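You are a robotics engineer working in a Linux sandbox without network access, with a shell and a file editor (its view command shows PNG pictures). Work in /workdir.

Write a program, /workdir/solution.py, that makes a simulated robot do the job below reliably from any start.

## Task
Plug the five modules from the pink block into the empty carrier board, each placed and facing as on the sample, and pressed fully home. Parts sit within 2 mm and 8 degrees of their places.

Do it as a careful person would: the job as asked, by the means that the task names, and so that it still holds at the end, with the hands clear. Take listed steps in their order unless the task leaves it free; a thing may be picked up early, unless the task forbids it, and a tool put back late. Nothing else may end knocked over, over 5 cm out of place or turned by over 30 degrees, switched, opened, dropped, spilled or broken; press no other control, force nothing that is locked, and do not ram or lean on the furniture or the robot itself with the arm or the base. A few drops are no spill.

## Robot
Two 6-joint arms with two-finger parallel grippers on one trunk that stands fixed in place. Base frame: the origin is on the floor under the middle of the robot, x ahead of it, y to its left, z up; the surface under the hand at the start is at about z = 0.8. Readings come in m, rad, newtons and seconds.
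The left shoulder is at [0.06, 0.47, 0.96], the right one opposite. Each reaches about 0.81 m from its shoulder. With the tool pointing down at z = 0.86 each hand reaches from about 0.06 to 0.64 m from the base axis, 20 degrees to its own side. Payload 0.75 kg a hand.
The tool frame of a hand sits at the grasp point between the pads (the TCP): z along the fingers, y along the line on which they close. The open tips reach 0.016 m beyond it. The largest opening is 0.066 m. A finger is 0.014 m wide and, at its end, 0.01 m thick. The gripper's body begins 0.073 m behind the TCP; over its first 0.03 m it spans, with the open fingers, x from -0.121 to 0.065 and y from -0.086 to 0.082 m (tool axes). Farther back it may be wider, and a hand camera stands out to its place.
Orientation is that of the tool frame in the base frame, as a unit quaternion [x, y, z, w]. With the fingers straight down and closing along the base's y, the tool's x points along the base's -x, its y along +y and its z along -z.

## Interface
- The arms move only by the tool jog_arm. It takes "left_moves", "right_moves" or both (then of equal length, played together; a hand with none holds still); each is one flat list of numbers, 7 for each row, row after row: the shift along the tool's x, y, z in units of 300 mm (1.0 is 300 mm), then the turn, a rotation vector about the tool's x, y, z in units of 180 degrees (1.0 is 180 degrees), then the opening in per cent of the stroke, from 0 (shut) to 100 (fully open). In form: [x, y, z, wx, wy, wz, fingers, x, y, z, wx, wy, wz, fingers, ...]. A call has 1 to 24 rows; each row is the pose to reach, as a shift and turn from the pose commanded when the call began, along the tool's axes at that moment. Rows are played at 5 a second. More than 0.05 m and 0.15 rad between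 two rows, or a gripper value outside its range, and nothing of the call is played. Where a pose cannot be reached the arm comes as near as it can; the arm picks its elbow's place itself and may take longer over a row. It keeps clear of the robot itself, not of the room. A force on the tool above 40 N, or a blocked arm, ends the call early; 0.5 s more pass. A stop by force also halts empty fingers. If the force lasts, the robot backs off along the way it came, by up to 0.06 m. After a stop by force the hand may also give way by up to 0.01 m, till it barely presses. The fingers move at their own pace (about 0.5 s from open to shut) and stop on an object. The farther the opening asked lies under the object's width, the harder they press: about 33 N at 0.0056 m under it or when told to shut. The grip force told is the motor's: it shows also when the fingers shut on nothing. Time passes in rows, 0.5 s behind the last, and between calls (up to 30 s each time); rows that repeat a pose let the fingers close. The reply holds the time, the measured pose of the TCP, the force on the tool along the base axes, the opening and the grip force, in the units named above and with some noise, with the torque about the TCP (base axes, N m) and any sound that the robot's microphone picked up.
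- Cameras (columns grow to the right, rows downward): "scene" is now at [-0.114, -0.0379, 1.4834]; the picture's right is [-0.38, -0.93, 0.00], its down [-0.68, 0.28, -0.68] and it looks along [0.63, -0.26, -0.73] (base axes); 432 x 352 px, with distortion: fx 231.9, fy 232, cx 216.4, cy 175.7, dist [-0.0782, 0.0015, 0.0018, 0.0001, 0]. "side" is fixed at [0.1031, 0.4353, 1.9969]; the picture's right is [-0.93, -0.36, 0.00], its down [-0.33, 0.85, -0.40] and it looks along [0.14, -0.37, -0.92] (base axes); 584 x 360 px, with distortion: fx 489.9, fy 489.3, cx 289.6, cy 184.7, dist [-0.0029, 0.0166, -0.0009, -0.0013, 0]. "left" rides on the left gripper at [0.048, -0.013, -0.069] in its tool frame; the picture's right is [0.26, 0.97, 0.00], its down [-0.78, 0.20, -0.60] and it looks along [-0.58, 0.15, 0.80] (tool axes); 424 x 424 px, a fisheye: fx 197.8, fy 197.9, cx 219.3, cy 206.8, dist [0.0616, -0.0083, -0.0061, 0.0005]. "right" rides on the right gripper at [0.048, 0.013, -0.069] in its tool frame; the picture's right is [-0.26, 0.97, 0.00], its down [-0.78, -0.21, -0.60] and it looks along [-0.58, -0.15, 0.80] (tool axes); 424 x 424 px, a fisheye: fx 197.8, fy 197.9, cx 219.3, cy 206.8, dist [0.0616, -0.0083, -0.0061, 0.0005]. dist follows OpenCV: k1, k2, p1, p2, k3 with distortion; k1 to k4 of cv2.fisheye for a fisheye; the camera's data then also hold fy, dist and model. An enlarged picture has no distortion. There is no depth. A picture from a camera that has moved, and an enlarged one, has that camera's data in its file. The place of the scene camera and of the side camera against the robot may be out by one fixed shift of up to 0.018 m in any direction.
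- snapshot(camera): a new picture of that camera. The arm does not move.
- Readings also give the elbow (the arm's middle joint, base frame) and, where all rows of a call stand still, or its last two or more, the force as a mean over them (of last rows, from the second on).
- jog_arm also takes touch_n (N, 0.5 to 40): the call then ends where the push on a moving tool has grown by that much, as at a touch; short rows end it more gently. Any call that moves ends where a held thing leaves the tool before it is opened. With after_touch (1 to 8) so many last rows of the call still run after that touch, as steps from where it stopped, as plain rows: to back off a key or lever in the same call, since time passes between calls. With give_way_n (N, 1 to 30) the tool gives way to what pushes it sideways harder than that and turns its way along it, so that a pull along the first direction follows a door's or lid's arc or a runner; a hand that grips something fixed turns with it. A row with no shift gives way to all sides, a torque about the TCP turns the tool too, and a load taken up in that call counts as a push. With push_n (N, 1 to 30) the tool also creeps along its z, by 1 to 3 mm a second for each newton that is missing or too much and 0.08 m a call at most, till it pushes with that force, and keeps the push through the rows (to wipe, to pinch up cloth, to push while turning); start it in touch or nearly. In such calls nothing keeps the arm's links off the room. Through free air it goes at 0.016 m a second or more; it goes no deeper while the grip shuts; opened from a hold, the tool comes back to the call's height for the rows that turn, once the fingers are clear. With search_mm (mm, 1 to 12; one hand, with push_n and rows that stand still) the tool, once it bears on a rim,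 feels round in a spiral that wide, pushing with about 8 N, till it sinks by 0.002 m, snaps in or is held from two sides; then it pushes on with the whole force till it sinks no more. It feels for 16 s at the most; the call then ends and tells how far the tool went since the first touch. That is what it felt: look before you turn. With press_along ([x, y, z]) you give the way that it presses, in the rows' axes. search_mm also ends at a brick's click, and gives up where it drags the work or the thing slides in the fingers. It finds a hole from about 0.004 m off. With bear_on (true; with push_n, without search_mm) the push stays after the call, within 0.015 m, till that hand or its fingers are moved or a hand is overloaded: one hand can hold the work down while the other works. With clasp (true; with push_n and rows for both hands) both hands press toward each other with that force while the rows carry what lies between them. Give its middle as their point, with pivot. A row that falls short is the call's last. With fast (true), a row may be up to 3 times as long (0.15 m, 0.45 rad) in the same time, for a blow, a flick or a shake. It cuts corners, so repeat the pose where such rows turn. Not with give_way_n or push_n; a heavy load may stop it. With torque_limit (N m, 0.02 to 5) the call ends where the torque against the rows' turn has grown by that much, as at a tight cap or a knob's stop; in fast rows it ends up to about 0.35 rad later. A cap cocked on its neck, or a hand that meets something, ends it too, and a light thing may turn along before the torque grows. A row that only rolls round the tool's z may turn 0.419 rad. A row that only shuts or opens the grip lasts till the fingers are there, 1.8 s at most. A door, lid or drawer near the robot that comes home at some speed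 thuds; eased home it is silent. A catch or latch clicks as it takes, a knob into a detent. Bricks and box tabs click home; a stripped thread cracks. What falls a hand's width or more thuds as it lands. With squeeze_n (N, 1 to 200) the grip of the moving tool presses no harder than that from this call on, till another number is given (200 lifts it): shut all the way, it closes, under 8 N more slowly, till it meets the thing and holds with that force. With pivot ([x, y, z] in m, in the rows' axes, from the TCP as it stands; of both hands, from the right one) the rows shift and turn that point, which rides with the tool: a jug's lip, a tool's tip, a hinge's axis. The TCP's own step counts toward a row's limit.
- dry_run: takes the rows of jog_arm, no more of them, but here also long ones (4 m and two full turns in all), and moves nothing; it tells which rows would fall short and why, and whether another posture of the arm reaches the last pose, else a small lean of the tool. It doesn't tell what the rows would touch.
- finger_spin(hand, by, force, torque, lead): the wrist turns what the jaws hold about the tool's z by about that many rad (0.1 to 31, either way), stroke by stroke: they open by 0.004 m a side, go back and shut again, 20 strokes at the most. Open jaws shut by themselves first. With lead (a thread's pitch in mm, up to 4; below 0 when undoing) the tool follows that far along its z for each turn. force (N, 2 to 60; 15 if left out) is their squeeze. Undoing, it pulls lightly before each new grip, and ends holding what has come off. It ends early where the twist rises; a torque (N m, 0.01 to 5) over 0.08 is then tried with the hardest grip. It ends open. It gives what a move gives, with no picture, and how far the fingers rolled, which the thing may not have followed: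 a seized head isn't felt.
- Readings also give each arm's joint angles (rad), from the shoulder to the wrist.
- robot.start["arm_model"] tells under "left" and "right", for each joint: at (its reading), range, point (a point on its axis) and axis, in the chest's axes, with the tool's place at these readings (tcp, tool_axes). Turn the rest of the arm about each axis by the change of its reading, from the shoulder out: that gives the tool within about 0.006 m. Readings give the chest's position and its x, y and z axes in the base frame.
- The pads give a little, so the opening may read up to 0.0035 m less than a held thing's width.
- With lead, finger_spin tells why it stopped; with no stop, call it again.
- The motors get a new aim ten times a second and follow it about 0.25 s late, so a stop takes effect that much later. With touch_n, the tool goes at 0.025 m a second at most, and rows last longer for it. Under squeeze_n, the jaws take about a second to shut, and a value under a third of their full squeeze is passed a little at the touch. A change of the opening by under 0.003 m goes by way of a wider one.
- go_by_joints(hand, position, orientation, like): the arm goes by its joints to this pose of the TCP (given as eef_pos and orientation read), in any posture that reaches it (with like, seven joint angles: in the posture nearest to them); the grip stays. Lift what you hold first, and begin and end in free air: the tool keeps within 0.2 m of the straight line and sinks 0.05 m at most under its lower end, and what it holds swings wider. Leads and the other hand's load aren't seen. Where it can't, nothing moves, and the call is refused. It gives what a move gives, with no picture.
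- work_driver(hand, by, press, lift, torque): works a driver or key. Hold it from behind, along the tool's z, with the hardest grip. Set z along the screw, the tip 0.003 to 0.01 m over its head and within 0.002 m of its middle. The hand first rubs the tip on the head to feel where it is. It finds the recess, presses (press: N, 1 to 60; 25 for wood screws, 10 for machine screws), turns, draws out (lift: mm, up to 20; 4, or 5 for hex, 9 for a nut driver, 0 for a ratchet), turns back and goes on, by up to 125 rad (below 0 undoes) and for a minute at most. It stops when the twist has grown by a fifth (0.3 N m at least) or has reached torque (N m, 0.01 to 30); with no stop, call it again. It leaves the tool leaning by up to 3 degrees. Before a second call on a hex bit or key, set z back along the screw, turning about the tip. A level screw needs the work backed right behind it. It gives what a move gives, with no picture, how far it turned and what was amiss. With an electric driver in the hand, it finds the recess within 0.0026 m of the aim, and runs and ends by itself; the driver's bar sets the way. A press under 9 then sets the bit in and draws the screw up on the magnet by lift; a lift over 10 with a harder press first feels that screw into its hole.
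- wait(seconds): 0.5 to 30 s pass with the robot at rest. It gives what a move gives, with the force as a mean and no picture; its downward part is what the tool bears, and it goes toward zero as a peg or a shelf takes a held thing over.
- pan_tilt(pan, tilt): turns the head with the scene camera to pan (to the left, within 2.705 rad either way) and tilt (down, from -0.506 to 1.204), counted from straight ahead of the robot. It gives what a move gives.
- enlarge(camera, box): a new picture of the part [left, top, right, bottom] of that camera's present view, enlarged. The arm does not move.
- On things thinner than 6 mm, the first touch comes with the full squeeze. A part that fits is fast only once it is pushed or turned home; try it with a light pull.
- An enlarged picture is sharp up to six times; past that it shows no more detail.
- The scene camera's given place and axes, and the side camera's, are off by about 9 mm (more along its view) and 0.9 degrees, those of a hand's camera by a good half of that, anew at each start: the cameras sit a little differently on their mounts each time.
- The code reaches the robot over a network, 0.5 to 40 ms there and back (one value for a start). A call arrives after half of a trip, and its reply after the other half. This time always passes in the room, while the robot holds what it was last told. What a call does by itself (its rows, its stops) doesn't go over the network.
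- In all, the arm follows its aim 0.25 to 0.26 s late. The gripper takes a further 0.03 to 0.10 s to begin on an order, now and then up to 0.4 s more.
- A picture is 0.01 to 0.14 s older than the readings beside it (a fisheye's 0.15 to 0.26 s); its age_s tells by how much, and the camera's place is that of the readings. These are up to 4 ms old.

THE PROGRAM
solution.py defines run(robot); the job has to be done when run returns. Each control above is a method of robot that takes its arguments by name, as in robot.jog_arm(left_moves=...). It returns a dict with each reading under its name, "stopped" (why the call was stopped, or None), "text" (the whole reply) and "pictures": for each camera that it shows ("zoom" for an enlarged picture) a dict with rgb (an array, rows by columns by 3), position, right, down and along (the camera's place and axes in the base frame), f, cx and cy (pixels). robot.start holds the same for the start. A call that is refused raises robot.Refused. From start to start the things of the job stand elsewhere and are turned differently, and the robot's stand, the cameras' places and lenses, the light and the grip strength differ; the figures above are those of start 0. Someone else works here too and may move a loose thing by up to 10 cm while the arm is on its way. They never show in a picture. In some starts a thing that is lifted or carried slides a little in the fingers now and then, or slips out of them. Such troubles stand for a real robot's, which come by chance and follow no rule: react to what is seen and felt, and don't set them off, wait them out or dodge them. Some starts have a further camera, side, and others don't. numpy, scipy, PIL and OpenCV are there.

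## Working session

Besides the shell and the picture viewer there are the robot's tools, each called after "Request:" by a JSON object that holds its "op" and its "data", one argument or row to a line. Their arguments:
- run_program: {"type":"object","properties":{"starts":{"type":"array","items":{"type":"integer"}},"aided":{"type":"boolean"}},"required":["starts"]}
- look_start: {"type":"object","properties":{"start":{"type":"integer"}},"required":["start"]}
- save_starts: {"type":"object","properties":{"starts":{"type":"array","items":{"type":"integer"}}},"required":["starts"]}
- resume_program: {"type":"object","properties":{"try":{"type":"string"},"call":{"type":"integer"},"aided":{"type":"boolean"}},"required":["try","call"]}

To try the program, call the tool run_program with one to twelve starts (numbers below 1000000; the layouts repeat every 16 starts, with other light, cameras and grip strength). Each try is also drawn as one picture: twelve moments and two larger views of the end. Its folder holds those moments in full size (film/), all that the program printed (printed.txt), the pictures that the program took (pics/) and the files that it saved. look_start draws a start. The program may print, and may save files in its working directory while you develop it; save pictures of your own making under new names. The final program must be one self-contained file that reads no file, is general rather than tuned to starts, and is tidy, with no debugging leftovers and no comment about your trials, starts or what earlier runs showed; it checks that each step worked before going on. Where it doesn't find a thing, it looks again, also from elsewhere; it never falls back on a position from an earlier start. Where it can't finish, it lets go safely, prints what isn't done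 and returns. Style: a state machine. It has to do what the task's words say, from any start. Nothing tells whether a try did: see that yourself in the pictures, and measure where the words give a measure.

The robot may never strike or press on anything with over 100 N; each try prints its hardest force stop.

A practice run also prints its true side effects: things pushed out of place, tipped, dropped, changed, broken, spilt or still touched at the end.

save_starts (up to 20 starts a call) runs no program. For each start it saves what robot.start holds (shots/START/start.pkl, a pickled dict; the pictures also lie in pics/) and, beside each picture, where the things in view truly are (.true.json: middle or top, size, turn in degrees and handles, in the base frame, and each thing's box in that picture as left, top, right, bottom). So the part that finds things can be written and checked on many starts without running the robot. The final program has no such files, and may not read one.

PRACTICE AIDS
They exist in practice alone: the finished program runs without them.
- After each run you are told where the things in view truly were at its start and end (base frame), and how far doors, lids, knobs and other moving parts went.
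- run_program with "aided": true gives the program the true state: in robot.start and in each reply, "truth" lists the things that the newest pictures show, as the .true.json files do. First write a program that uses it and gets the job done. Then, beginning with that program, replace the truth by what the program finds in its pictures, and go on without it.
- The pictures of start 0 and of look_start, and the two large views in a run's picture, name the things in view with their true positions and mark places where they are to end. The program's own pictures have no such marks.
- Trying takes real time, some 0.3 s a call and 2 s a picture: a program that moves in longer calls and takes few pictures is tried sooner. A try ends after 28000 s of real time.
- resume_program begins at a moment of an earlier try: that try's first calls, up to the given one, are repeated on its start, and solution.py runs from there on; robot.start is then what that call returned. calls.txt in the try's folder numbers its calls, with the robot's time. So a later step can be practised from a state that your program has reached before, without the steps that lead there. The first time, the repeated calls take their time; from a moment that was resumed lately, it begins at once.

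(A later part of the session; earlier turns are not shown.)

Request:
{"op": "run_program", "data": {
  "starts": [2001,3138,4275,5412,6549,7686,8823,9960,11097,12234,13371,14508]
}}

```text
start 2001: the program ran to its end; ended at 315 s after 250 calls; force stops 0; side effects: none; picture: runs/022_start2001/film.png
truly, at the start (base frame, m): purple controller module middle [0.457, 0.096, 0.808], turned -111.0 degrees; green radio module middle [0.233, -0.005, 0.808], turned -76.0 degrees; red thumbstick module middle [0.243, -0.086, 0.819], turned 114.0 degrees; blue screen module middle [0.243, 0.091, 0.807], turned -107.0 degrees; yellow keypad module middle [0.355, 0.107, 0.809], turned 131.0 degrees; white trackball middle [0.35, -0.136, 0.818], turned -68.0 degrees; black parts tray middle [0.35, -0.136, 0.808], turned -68.0 degrees; pink antistatic block middle [0.328, 0.034, 0.804], turned -90.0 degrees; small green lead board middle [0.58, -0.05, 0.804], turned -90.0 degrees; flux brush middle [0.5, 0.1, 0.808], turned -90.0 degrees; bench cloth middle [0.573, 0.338, 0.801]; solder reel middle [0.647, -0.18, 0.813], turned -90.0 degrees; sponge middle [0.6, 0.12, 0.816]; direction pad middle [0.537, -0.437, 0.827], turned to 0.0 degrees (shut 0.0, open 5.0); soldering iron middle [0.73, -0.05, 0.828], turned -90.0 degrees; iron rest middle [0.73, -0.068, 0.82], turned -90.0 degrees
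truly, at the end (base frame, m): purple controller module middle [0.353, 0.212, 0.82], turned -90.0 degrees; green radio module middle [0.353, 0.15, 0.82], turned -90.0 degrees; red thumbstick module middle [0.305, 0.235, 0.832], turned -90.0 degrees; blue screen module middle [0.305, 0.19, 0.82], turned -90.0 degrees; yellow keypad module middle [0.305, 0.145, 0.823], turned -90.0 degrees; direction pad middle [0.537, -0.437, 0.827], turned to 0.0 degrees (shut 0.0, open 5.0); left rear paddle middle [0.525, -0.573, 0.83], slid to -0.0 (shut 0.0, open 0.001); gamepad front shell middle [0.536, -0.456, 0.814], turned -90.0 degrees; gamepad back shell middle [0.525, -0.613, 0.821], turned -90.0 degrees; right rear paddle middle [0.525, -0.653, 0.83], slid to -0.0 (shut 0.0, open 0.001); bench cloth middle [0.573, 0.338, 0.801]; thumbstick cap middle [0.614, -0.42, 0.811], turned -90.0 degrees; green circuit board middle [0.623, -0.51, 0.803], turned -90.0 degrees; clear sensor lens middle [0.623, -0.444, 0.806], turned -90.0 degrees; right shoulder bumper middle [0.603, -0.587, 0.809], turned -90.0 degrees; menu key strip middle [0.596, -0.605, 0.806], turned -90.0 degrees
truly, parts that move: direction pad turns from 0 (shut) to 5 (open) degrees: 0 at the start, 0 to 0 on the way, 0 at the end; left rear paddle slides from 0 (shut) to 1 (open) mm: -0 at the start, -0 to -0 on the way, -0 at the end; right rear paddle slides from 0 (shut) to 1 (open) mm: -0 at the start, -0 to -0 on the way, -0 at the end
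grasp (screen): the fingers were held up 1.4 mm above the grasp
All five modules are plugged in as on the sample.

start 3138: the program ran to its end; ended at 761 s after 482 calls; force stops 1, the hardest at 40 N; side effects: none; picture: runs/022_start3138/film.png
truly, at the start (base frame, m): purple controller module middle [0.502, -0.06, 0.808], turned 24.0 degrees; green radio module middle [0.284, 0.072, 0.808], turned -50.0 degrees; red thumbstick module middle [0.37, -0.151, 0.819], turned -140.0 degrees; blue screen module middle [0.431, 0.093, 0.811], turned -154.0 degrees; yellow keypad module middle [0.307, -0.144, 0.81], turned -42.0 degrees; pink antistatic block middle [0.378, -0.016, 0.804], turned -90.0 degrees; white trackball middle [0.505, -0.125, 0.818], turned -89.0 degrees; black parts tray middle [0.505, -0.125, 0.808], turned -89.0 degrees; flux brush middle [0.55, 0.05, 0.808], turned -90.0 degrees; small green lead board middle [0.63, -0.1, 0.804], turned -90.0 degrees; sponge middle [0.65, 0.07, 0.816]; bench cloth middle [0.623, 0.288, 0.801]; solder reel middle [0.697, -0.23, 0.813], turned -90.0 degrees
truly, at the end (base frame, m): purple controller module middle [0.403, 0.162, 0.82], turned -90.0 degrees; green radio module middle [0.403, 0.1, 0.82], turned -90.0 degrees; red thumbstick module middle [0.355, 0.185, 0.832], turned -90.0 degrees; blue screen module middle [0.354, 0.14, 0.821], turned -90.0 degrees; yellow keypad module middle [0.355, 0.095, 0.823], turned -90.0 degrees; direction pad middle [0.587, -0.487, 0.827], turned to 0.0 degrees (shut 0.0, open 5.0); gamepad front shell middle [0.586, -0.506, 0.814], turned -90.0 degrees; gamepad back shell middle [0.575, -0.663, 0.821], turned -90.0 degrees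; thumbstick cap middle [0.664, -0.47, 0.811], turned -90.0 degrees; white trackball middle [0.505, -0.125, 0.818], turned -89.0 degrees; bench cloth middle [0.623, 0.288, 0.801]; black parts tray middle [0.505, -0.125, 0.808], turned -89.0 degrees; green circuit board middle [0.673, -0.56, 0.803], turned -90.0 degrees
truly, parts that move: direction pad turns from 0 (shut) to 5 (open) degrees: 0 at the start, 0 to 0 on the way, 0 at the end; right rear paddle slides from 0 (shut) to 1 (open) mm: -0 at the start, -0 to -0 on the way, -0 at the end
grasp (screen): the fingers were held up 1.4 mm above the grasp
carry (screen): the left arm stopped: stopped in row 5 (left hand): the force on the tool passed its limit at 40 N (the readings are from after the stop); the commanded pose is now the measured one
plug_in (keypad): the plug bears on the rim of the socket
final_check: the radio module does not sit home
align (radio): the pink block does not show under the module
align (radio): the pink block does not show under the module
All five modules are plugged in as on the sample.

start 4275: the program ran to its end; ended at 288 s after 237 calls; force stops 0; side effects: none; picture: runs/022_start4275/film.png
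truly, at the start (base frame, m): purple controller module middle [0.495, -0.103, 0.808], turned 170.0 degrees; green radio module middle [0.501, -0.178, 0.808], turned -15.0 degrees; red thumbstick module middle [0.321, -0.274, 0.819], turned -164.0 degrees; blue screen module middle [0.45, -0.046, 0.807], turned -92.0 degrees; yellow keypad module middle [0.377, -0.342, 0.81], turned -99.0 degrees; white trackball middle [0.452, -0.319, 0.818], turned -56.0 degrees; pink antistatic block middle [0.378, -0.166, 0.804], turned -90.0 degrees; black parts tray middle [0.452, -0.319, 0.808], turned -56.0 degrees; flux brush middle [0.55, -0.1, 0.808], turned -90.0 degrees; bench cloth middle [0.623, 0.138, 0.801]
truly, at the end (base frame, m): purple controller module middle [0.403, 0.012, 0.82], turned -90.0 degrees; green radio module middle [0.403, -0.05, 0.82], turned -90.0 degrees; red thumbstick module middle [0.355, 0.035, 0.832], turned -89.0 degrees; blue screen module middle [0.355, -0.01, 0.82], turned -90.0 degrees; yellow keypad module middle [0.355, -0.055, 0.823], turned -90.0 degrees; white trackball middle [0.452, -0.319, 0.818], turned -56.0 degrees; black parts tray middle [0.452, -0.319, 0.808], turned -56.0 degrees; pink antistatic block middle [0.378, -0.166, 0.804], turned -90.0 degrees; direction pad middle [0.587, -0.637, 0.827], turned to 0.0 degrees (shut 0.0, open 5.0); gamepad front shell middle [0.586, -0.656, 0.814], turned -90.0 degrees; small green lead board middle [0.63, -0.25, 0.804], turned -90.0 degrees; solder reel middle [0.697, -0.38, 0.813], turned -90.0 degrees; thumbstick cap middle [0.664, -0.62, 0.811], turned -90.0 degrees
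truly, parts that move: direction pad turns from 0 (shut) to 5 (open) degrees: 0 at the start, 0 to 0 on the way, 0 at the end
grasp (screen): the fingers were held up 7.4 mm above the grasp
All five modules are plugged in as on the sample.

start 5412: the program ran to its end; ended at 601 s after 436 calls; force stops 0; side effects: none; picture: runs/022_start5412/film.png
truly, at the start (base frame, m): purple controller module middle [0.408, -0.205, 0.808], turned -64.0 degrees; green radio module middle [0.555, -0.16, 0.808], turned -1.0 degrees; red thumbstick module middle [0.589, 0.053, 0.819], turned -80.0 degrees; blue screen module middle [0.378, -0.027, 0.807], turned -146.0 degrees; yellow keypad module middle [0.597, -0.043, 0.81], turned 32.0 degrees; pink antistatic block middle [0.478, -0.066, 0.804], turned -90.0 degrees; white trackball middle [0.492, -0.22, 0.818], turned -108.0 degrees; black parts tray middle [0.492, -0.22, 0.808], turned -108.0 degrees; flux brush middle [0.65, 0.0, 0.808], turned -90.0 degrees
truly, at the end (base frame, m): purple controller module middle [0.503, 0.112, 0.82], turned -90.0 degrees; green radio module middle [0.503, 0.049, 0.821], turned -90.0 degrees; red thumbstick module middle [0.455, 0.135, 0.832], turned -90.0 degrees; blue screen module middle [0.455, 0.09, 0.82], turned -90.0 degrees; yellow keypad module middle [0.455, 0.044, 0.823], turned -90.0 degrees; white trackball middle [0.492, -0.22, 0.818], turned -108.0 degrees; black parts tray middle [0.492, -0.22, 0.808], turned -108.0 degrees; direction pad middle [0.686, -0.537, 0.827], turned to 0.0 degrees (shut 0.0, open 5.0)
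truly, parts that move: direction pad turns from 0 (shut) to 5 (open) degrees: 0 at the start, 0 to 0 on the way, 0 at the end
plug_in (radio): the plug bears on the rim of the socket
All five modules are plugged in as on the sample.

start 6549: the program ran to its end; ended at 343 s after 245 calls; force stops 0; side effects: none; picture: runs/022_start6549/film.png
truly, at the start (base frame, m): purple controller module middle [0.295, -0.184, 0.808], turned -22.0 degrees; green radio module middle [0.442, -0.027, 0.808], turned 90.0 degrees; red thumbstick module middle [0.22, -0.046, 0.819], turned 0.0 degrees; blue screen module middle [0.442, 0.078, 0.807], turned 36.0 degrees; yellow keypad module middle [0.243, 0.041, 0.81], turned -170.0 degrees; white trackball middle [0.388, -0.208, 0.818], turned -88.0 degrees; black parts tray middle [0.388, -0.208, 0.808], turned -88.0 degrees; pink antistatic block middle [0.328, -0.066, 0.804], turned -90.0 degrees; small green lead board middle [0.58, -0.15, 0.804], turned -90.0 degrees; flux brush middle [0.5, 0.0, 0.808], turned -90.0 degrees; solder reel middle [0.647, -0.28, 0.813], turned -90.0 degrees; sponge middle [0.6, 0.02, 0.816]; bench cloth middle [0.573, 0.238, 0.801]; soldering iron middle [0.73, -0.15, 0.828], turned -90.0 degrees; direction pad middle [0.537, -0.537, 0.827], turned to 0.0 degrees (shut 0.0, open 5.0); iron rest middle [0.73, -0.168, 0.82], turned -90.0 degrees
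truly, at the end (base frame, m): purple controller module middle [0.353, 0.112, 0.82], turned -90.0 degrees; green radio module middle [0.353, 0.05, 0.82], turned -91.0 degrees; red thumbstick module middle [0.305, 0.135, 0.832], turned -90.0 degrees; blue screen module middle [0.305, 0.09, 0.82], turned -90.0 degrees; yellow keypad module middle [0.305, 0.045, 0.823], turned -90.0 degrees; direction pad middle [0.537, -0.537, 0.827], turned to 0.0 degrees (shut 0.0, open 5.0); gamepad front shell middle [0.536, -0.556, 0.814], turned -90.0 degrees; white trackball middle [0.388, -0.208, 0.818], turned -88.0 degrees; black parts tray middle [0.388, -0.208, 0.808], turned -88.0 degrees; thumbstick cap middle [0.614, -0.52, 0.811], turned -90.0 degrees; gamepad back shell middle [0.525, -0.713, 0.821], turned -90.0 degrees; bench cloth middle [0.573, 0.238, 0.801]; green circuit board middle [0.623, -0.61, 0.803], turned -90.0 degrees; grid mat middle [0.627, -0.6, 0.801], turned -90.0 degrees; white ball holder middle [0.667, -0.547, 0.819], turned -90.0 degrees; right rear paddle middle [0.525, -0.753, 0.83], slid to -0.0 (shut 0.0, open 0.001)
truly, parts that move: direction pad turns from 0 (shut) to 5 (open) degrees: 0 at the start, 0 to 0 on the way, 0 at the end; right rear paddle slides from 0 (shut) to 1 (open) mm: -0 at the start, -0 to -0 on the way, -0 at the end
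All five modules are plugged in as on the sample.

start 7686: the program ran to its end; ended at 493 s after 356 calls; force stops 0; side effects: none; picture: runs/022_start7686/film.png
truly, at the start (base frame, m): purple controller module middle [0.448, -0.308, 0.808], turned 129.0 degrees; green radio module middle [0.422, -0.228, 0.808], turned -34.0 degrees; red thumbstick module middle [0.545, -0.13, 0.819], turned 31.0 degrees; blue screen module middle [0.321, -0.154, 0.807], turned 96.0 degrees; yellow keypad module middle [0.509, 0.07, 0.81], turned 155.0 degrees; pink antistatic block middle [0.428, -0.166, 0.804], turned -90.0 degrees; white trackball middle [0.531, -0.289, 0.818], turned -77.0 degrees; black parts tray middle [0.531, -0.289, 0.808], turned -77.0 degrees; flux brush middle [0.6, -0.1, 0.808], turned -90.0 degrees; bench cloth middle [0.673, 0.138, 0.801]; sponge middle [0.7, -0.08, 0.816]; small green lead board middle [0.68, -0.25, 0.804], turned -90.0 degrees
truly, at the end (base frame, m): purple controller module middle [0.453, 0.012, 0.82], turned -90.0 degrees; green radio module middle [0.453, -0.05, 0.82], turned -90.0 degrees; red thumbstick module middle [0.405, 0.035, 0.832], turned -90.0 degrees; blue screen module middle [0.405, -0.01, 0.82], turned -90.0 degrees; yellow keypad module middle [0.405, -0.055, 0.823], turned -90.0 degrees; white trackball middle [0.531, -0.289, 0.818], turned -77.0 degrees; black parts tray middle [0.531, -0.289, 0.808], turned -77.0 degrees; pink antistatic block middle [0.432, -0.167, 0.804], turned -90.0 degrees; direction pad middle [0.636, -0.637, 0.827], turned to 0.0 degrees (shut 0.0, open 5.0); gamepad front shell middle [0.636, -0.656, 0.814], turned -90.0 degrees
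truly, parts that move: direction pad turns from 0 (shut) to 5 (open) degrees: 0 at the start, 0 to 0 on the way, 0 at the end
approach (keypad): the module is not where it was
All five modules are plugged in as on the sample.

start 8823: the program ran to its end; ended at 363 s after 256 calls; force stops 0; side effects: none; picture: runs/022_start8823/film.png
truly, at the start (base frame, m): purple controller module middle [0.271, -0.07, 0.808], turned 94.0 degrees; green radio module middle [0.472, -0.003, 0.808], turned 117.0 degrees; red thumbstick module middle [0.498, -0.08, 0.819], turned -135.0 degrees; blue screen module middle [0.392, -0.216, 0.807], turned -160.0 degrees; yellow keypad module middle [0.32, -0.243, 0.81], turned -172.0 degrees; white trackball middle [0.471, -0.223, 0.818], turned -89.0 degrees; black parts tray middle [0.471, -0.223, 0.808], turned -89.0 degrees; pink antistatic block middle [0.378, -0.116, 0.804], turned -90.0 degrees; flux brush middle [0.55, -0.05, 0.808], turned -90.0 degrees; small green lead board middle [0.63, -0.2, 0.804], turned -90.0 degrees; solder reel middle [0.697, -0.33, 0.813], turned -90.0 degrees; sponge middle [0.65, -0.03, 0.816]
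truly, at the end (base frame, m): purple controller module middle [0.403, 0.062, 0.82], turned -90.0 degrees; green radio module middle [0.403, 0.0, 0.82], turned -90.0 degrees; red thumbstick module middle [0.355, 0.085, 0.832], turned -90.0 degrees; blue screen module middle [0.355, 0.04, 0.82], turned -90.0 degrees; yellow keypad module middle [0.355, -0.005, 0.823], turned -90.0 degrees; white trackball middle [0.471, -0.223, 0.818], turned -89.0 degrees; black parts tray middle [0.471, -0.223, 0.808], turned -89.0 degrees; direction pad middle [0.587, -0.587, 0.827], turned to 0.0 degrees (shut 0.0, open 5.0); gamepad front shell middle [0.586, -0.606, 0.814], turned -90.0 degrees; pink antistatic block middle [0.379, -0.116, 0.804], turned -90.0 degrees; thumbstick cap middle [0.664, -0.57, 0.811], turned -90.0 degrees
truly, parts that move: direction pad turns from 0 (shut) to 5 (open) degrees: 0 at the start, 0 to 0 on the way, 0 at the end
All five modules are plugged in as on the sample.

start 9960: the program ran to its end; ended at 381 s after 283 calls; force stops 0; side effects: none; picture: runs/022_start9960/film.png
truly, at the start (base frame, m): purple controller module middle [0.536, -0.104, 0.808], turned 56.0 degrees; green radio module middle [0.346, -0.217, 0.808], turned 174.0 degrees; red thumbstick module middle [0.325, -0.12, 0.819], turned 48.0 degrees; blue screen module middle [0.334, 0.022, 0.807], turned 166.0 degrees; yellow keypad module middle [0.526, 0.052, 0.81], turned 138.0 degrees; pink antistatic block middle [0.428, -0.066, 0.804], turned -90.0 degrees; white trackball middle [0.487, -0.215, 0.818], turned -101.0 degrees; flux brush middle [0.6, 0.0, 0.808], turned -90.0 degrees; black parts tray middle [0.487, -0.215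, 0.808], turned -101.0 degrees; bench cloth middle [0.673, 0.238, 0.801]; sponge middle [0.7, 0.02, 0.816]
truly, at the end (base frame, m): purple controller module middle [0.453, 0.112, 0.82], turned -90.0 degrees; green radio module middle [0.453, 0.05, 0.82], turned -90.0 degrees; red thumbstick module middle [0.405, 0.135, 0.832], turned -91.0 degrees; blue screen module middle [0.405, 0.09, 0.82], turned -90.0 degrees; yellow keypad module middle [0.405, 0.045, 0.823], turned -90.0 degrees; white trackball middle [0.487, -0.215, 0.818], turned -101.0 degrees; black parts tray middle [0.487, -0.215, 0.808], turned -101.0 degrees; direction pad middle [0.637, -0.537, 0.827], turned to 0.0 degrees (shut 0.0, open 5.0); gamepad front shell middle [0.636, -0.556, 0.814], turned -90.0 degrees
truly, parts that move: direction pad turns from 0 (shut) to 5 (open) degrees: 0 at the start, 0 to 0 on the way, 0 at the end
All five modules are plugged in as on the sample.

start 11097: the program ran to its end; ended at 858 s after 600 calls; force stops 0; side effects: none; picture: runs/022_start11097/film.png
truly, at the start (base frame, m): purple controller module middle [0.542, -0.017, 0.808], turned -6.0 degrees; green radio module middle [0.521, -0.139, 0.808], turned 162.0 degrees; red thumbstick module middle [0.317, 0.018, 0.812], turned 19.0 degrees; blue screen module middle [0.336, -0.075, 0.807], turned 110.0 degrees; yellow keypad module middle [0.554, 0.071, 0.81], turned 61.0 degrees; pink antistatic block middle [0.428, -0.066, 0.804], turned -90.0 degrees; white trackball middle [0.525, -0.215, 0.818], turned -62.0 degrees; black parts tray middle [0.525, -0.215, 0.808], turned -62.0 degrees; flux brush middle [0.6, 0.0, 0.808], turned -90.0 degrees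; small green lead board middle [0.68, -0.15, 0.804], turned -90.0 degrees
truly, at the end (base frame, m): purple controller module middle [0.453, 0.112, 0.82], turned -90.0 degrees; green radio module middle [0.453, 0.05, 0.82], turned -90.0 degrees; red thumbstick module middle [0.405, 0.135, 0.832], turned -90.0 degrees; blue screen module middle [0.405, 0.09, 0.82], turned -90.0 degrees; yellow keypad module middle [0.405, 0.045, 0.823], turned -90.0 degrees; direction pad middle [0.636, -0.537, 0.827], turned to 0.0 degrees (shut 0.0, open 5.0); white trackball middle [0.525, -0.215, 0.818], turned -62.0 degrees; gamepad front shell middle [0.636, -0.556, 0.814], turned -90.0 degrees; black parts tray middle [0.525, -0.215, 0.808], turned -62.0 degrees
truly, parts that move: direction pad turns from 0 (shut) to 5 (open) degrees: 0 at the start, 0 to 0 on the way, 0 at the end
plug_in (screen): the plug bears on the rim of the socket
inspect (thumbstick): the module is not where it was
inspect (thumbstick): the module is not where it was
align (thumbstick): the module does not show in the fingers
All five modules are plugged in as on the sample.

start 12234: the program ran to its end; ended at 328 s after 245 calls; force stops 0; side effects: none; picture: runs/022_start12234/film.png
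truly, at the start (base frame, m): purple controller module middle [0.489, 0.127, 0.808], turned 164.0 degrees; green radio module middle [0.315, 0.054, 0.808], turned 5.0 degrees; red thumbstick module middle [0.498, -0.069, 0.819], turned -90.0 degrees; blue screen module middle [0.493, 0.069, 0.807], turned 99.0 degrees; yellow keypad module middle [0.347, -0.128, 0.81], turned 39.0 degrees; pink antistatic block middle [0.378, -0.016, 0.804], turned -90.0 degrees; flux brush middle [0.55, 0.05, 0.808], turned -90.0 degrees; white trackball middle [0.482, -0.133, 0.818], turned -109.0 degrees; black parts tray middle [0.482, -0.133, 0.808], turned -109.0 degrees; bench cloth middle [0.623, 0.288, 0.801]; sponge middle [0.65, 0.07, 0.816]
truly, at the end (base frame, m): purple controller module middle [0.403, 0.162, 0.82], turned -90.0 degrees; green radio module middle [0.403, 0.1, 0.82], turned -90.0 degrees; red thumbstick module middle [0.355, 0.185, 0.832], turned -89.0 degrees; blue screen module middle [0.355, 0.14, 0.82], turned -90.0 degrees; yellow keypad module middle [0.355, 0.095, 0.823], turned -90.0 degrees; direction pad middle [0.587, -0.487, 0.827], turned to 0.0 degrees (shut 0.0, open 5.0); gamepad front shell middle [0.586, -0.506, 0.814], turned -90.0 degrees; gamepad back shell middle [0.575, -0.663, 0.821], turned -90.0 degrees; thumbstick cap middle [0.664, -0.47, 0.811], turned -90.0 degrees; bench cloth middle [0.623, 0.288, 0.801]; white trackball middle [0.482, -0.133, 0.818], turned -109.0 degrees; black parts tray middle [0.482, -0.133, 0.808], turned -109.0 degrees
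truly, parts that move: direction pad turns from 0 (shut) to 5 (open) degrees: 0 at the start, 0 to 0 on the way, 0 at the end; right rear paddle slides from 0 (shut) to 1 (open) mm: -0 at the start, -0 to -0 on the way, -0 at the end
All five modules are plugged in as on the sample.

start 13371: the program ran to its end; ended at 300 s after 242 calls; force stops 0; side effects: none; picture: runs/022_start13371/film.png
truly, at the start (base frame, m): purple controller module middle [0.444, -0.04, 0.808], turned 104.0 degrees; green radio module middle [0.384, 0.139, 0.808], turned 88.0 degrees; red thumbstick module middle [0.592, 0.031, 0.819], turned -163.0 degrees; blue screen module middle [0.372, -0.015, 0.807], turned 10.0 degrees; yellow keypad module middle [0.402, -0.108, 0.81], turned -46.0 degrees; pink antistatic block middle [0.478, 0.034, 0.804], turned -90.0 degrees; white trackball middle [0.603, -0.102, 0.818], turned -72.0 degrees; black parts tray middle [0.603, -0.102, 0.808], turned -72.0 degrees; flux brush middle [0.65, 0.1, 0.808], turned -90.0 degrees
truly, at the end (base frame, m): purple controller module middle [0.503, 0.212, 0.82], turned -90.0 degrees; green radio module middle [0.503, 0.15, 0.82], turned -90.0 degrees; red thumbstick module middle [0.455, 0.235, 0.832], turned -90.0 degrees; blue screen module middle [0.455, 0.19, 0.82], turned -91.0 degrees; yellow keypad module middle [0.455, 0.145, 0.823], turned -90.0 degrees; direction pad middle [0.687, -0.437, 0.827], turned to 0.0 degrees (shut 0.0, open 5.0); gamepad front shell middle [0.686, -0.456, 0.814], turned -90.0 degrees
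truly, parts that move: direction pad turns from 0 (shut) to 5 (open) degrees: 0 at the start, 0 to 0 on the way, 0 at the end
All five modules are plugged in as on the sample.

start 14508: the program ran to its end; ended at 288 s after 216 calls; force stops 0; side effects: none; picture: runs/022_start14508/film.png
truly, at the start (base frame, m): purple controller module middle [0.332, -0.084, 0.808], turned 174.0 degrees; green radio module middle [0.249, 0.125, 0.808], turned 68.0 degrees; red thumbstick module middle [0.353, 0.094, 0.819], turned -159.0 degrees; blue screen module middle [0.238, 0.032, 0.807], turned 1.0 degrees; yellow keypad module middle [0.439, 0.156, 0.81], turned 34.0 degrees; pink antistatic block middle [0.328, 0.034, 0.804], turned -90.0 degrees; white trackball middle [0.449, -0.109, 0.818], turned -88.0 degrees; black parts tray middle [0.449, -0.109, 0.808], turned -88.0 degrees; bench cloth middle [0.573, 0.338, 0.801]; flux brush middle [0.5, 0.1, 0.808], turned -90.0 degrees; small green lead board middle [0.58, -0.05, 0.804], turned -90.0 degrees; sponge middle [0.6, 0.12, 0.816]; solder reel middle [0.647, -0.18, 0.813], turned -90.0 degrees
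truly, at the end (base frame, m): purple controller module middle [0.353, 0.212, 0.82], turned -90.0 degrees; green radio module middle [0.353, 0.15, 0.82], turned -90.0 degrees; red thumbstick module middle [0.304, 0.235, 0.832], turned -89.0 degrees; blue screen module middle [0.305, 0.19, 0.82], turned -90.0 degrees; yellow keypad module middle [0.305, 0.145, 0.823], turned -90.0 degrees; direction pad middle [0.537, -0.437, 0.827], turned to 0.0 degrees (shut 0.0, open 5.0); left rear paddle middle [0.525, -0.573, 0.83], slid to -0.0 (shut 0.0, open 0.001); gamepad front shell middle [0.536, -0.456, 0.814], turned -90.0 degrees; gamepad back shell middle [0.525, -0.613, 0.821], turned -90.0 degrees; bench cloth middle [0.573, 0.338, 0.801]; thumbstick cap middle [0.614, -0.42, 0.811], turned -90.0 degrees; green circuit board middle [0.623, -0.51, 0.803], turned -90.0 degrees; right shoulder bumper middle [0.603, -0.587, 0.809], turned -90.0 degrees; grid mat middle [0.627, -0.5, 0.801], turned -90.0 degrees; left shoulder bumper middle [0.619, -0.583, 0.811], turned -90.0 degrees; round silicone pad middle [0.597, -0.631, 0.805], turned -90.0 degrees
truly, parts that move: direction pad turns from 0 (shut) to 5 (open) degrees: 0 at the start, 0 to 0 on the way, 0 at the end; right rear paddle slides from 0 (shut) to 1 (open) mm: -0 at the start, -0 to -0 on the way, -0 at the end; left rear paddle slides from 0 (shut) to 1 (open) mm: -0 at the start, -0 to -0 on the way, -0 at the end
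grasp (thumbstick): the fingers were held up 2.9 mm above the grasp
All five modules are plugged in as on the sample.
```

View /workdir/runs/022_start3138/film.png

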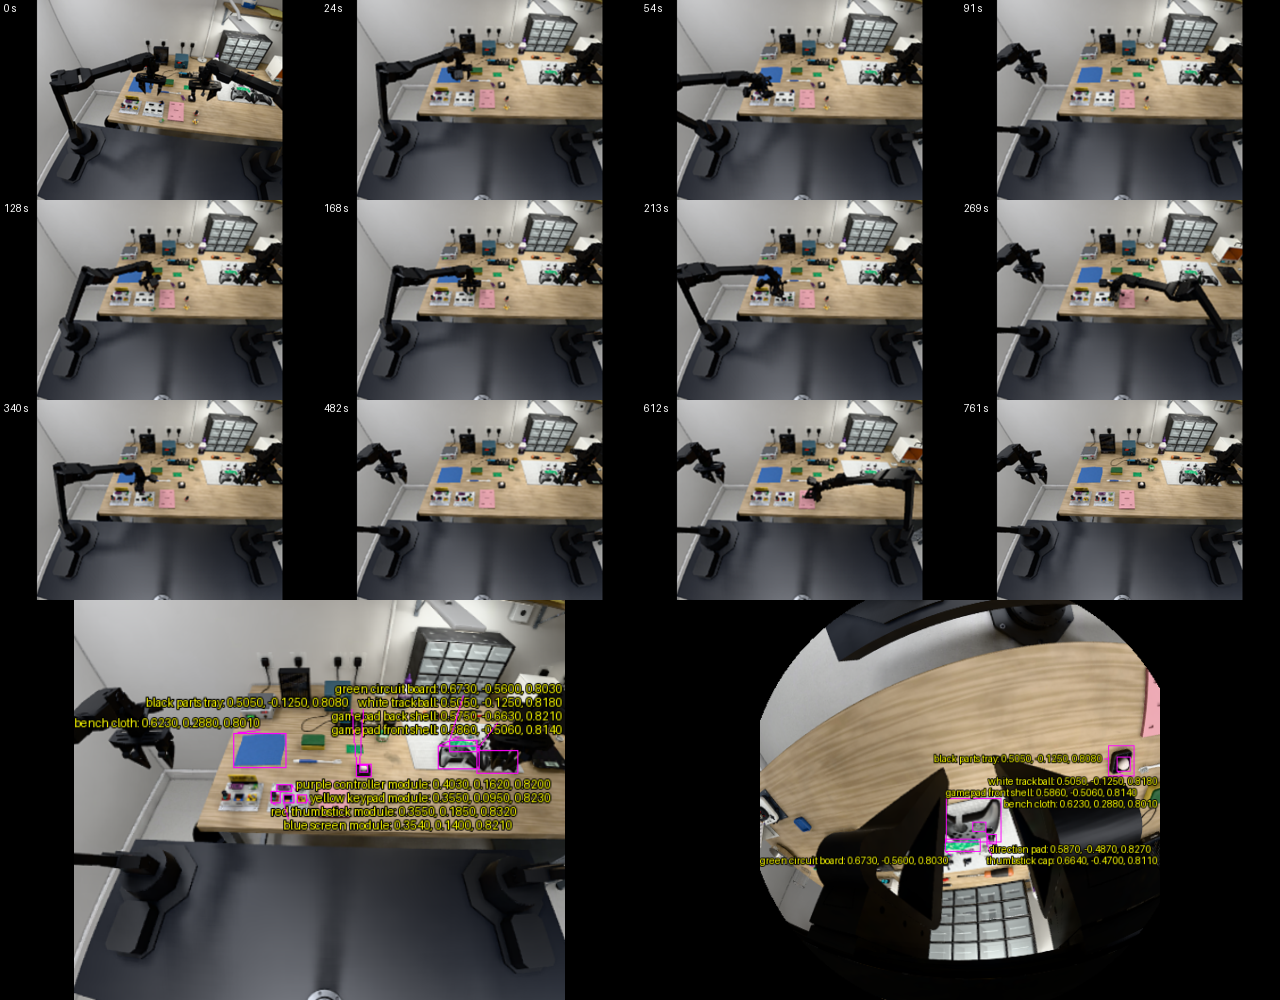

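```bash
cd /workdir && grep -n -i "stop" runs/022_start3138/calls.txt | cut -c1-260 | head -20; sed -n 1,6p runs/022_start3138/calls.txt | cut -c1-300; wc -l runs/022_start3138/calls.txt
```

```text
1 0.8 s go_by_joints
2 1.5 s go_by_joints
3 5.0 s jog_arm
4 8.5 s jog_arm
5 9.6 s pan_tilt
6 10.6 s wait
482 runs/022_start3138/calls.txt
```

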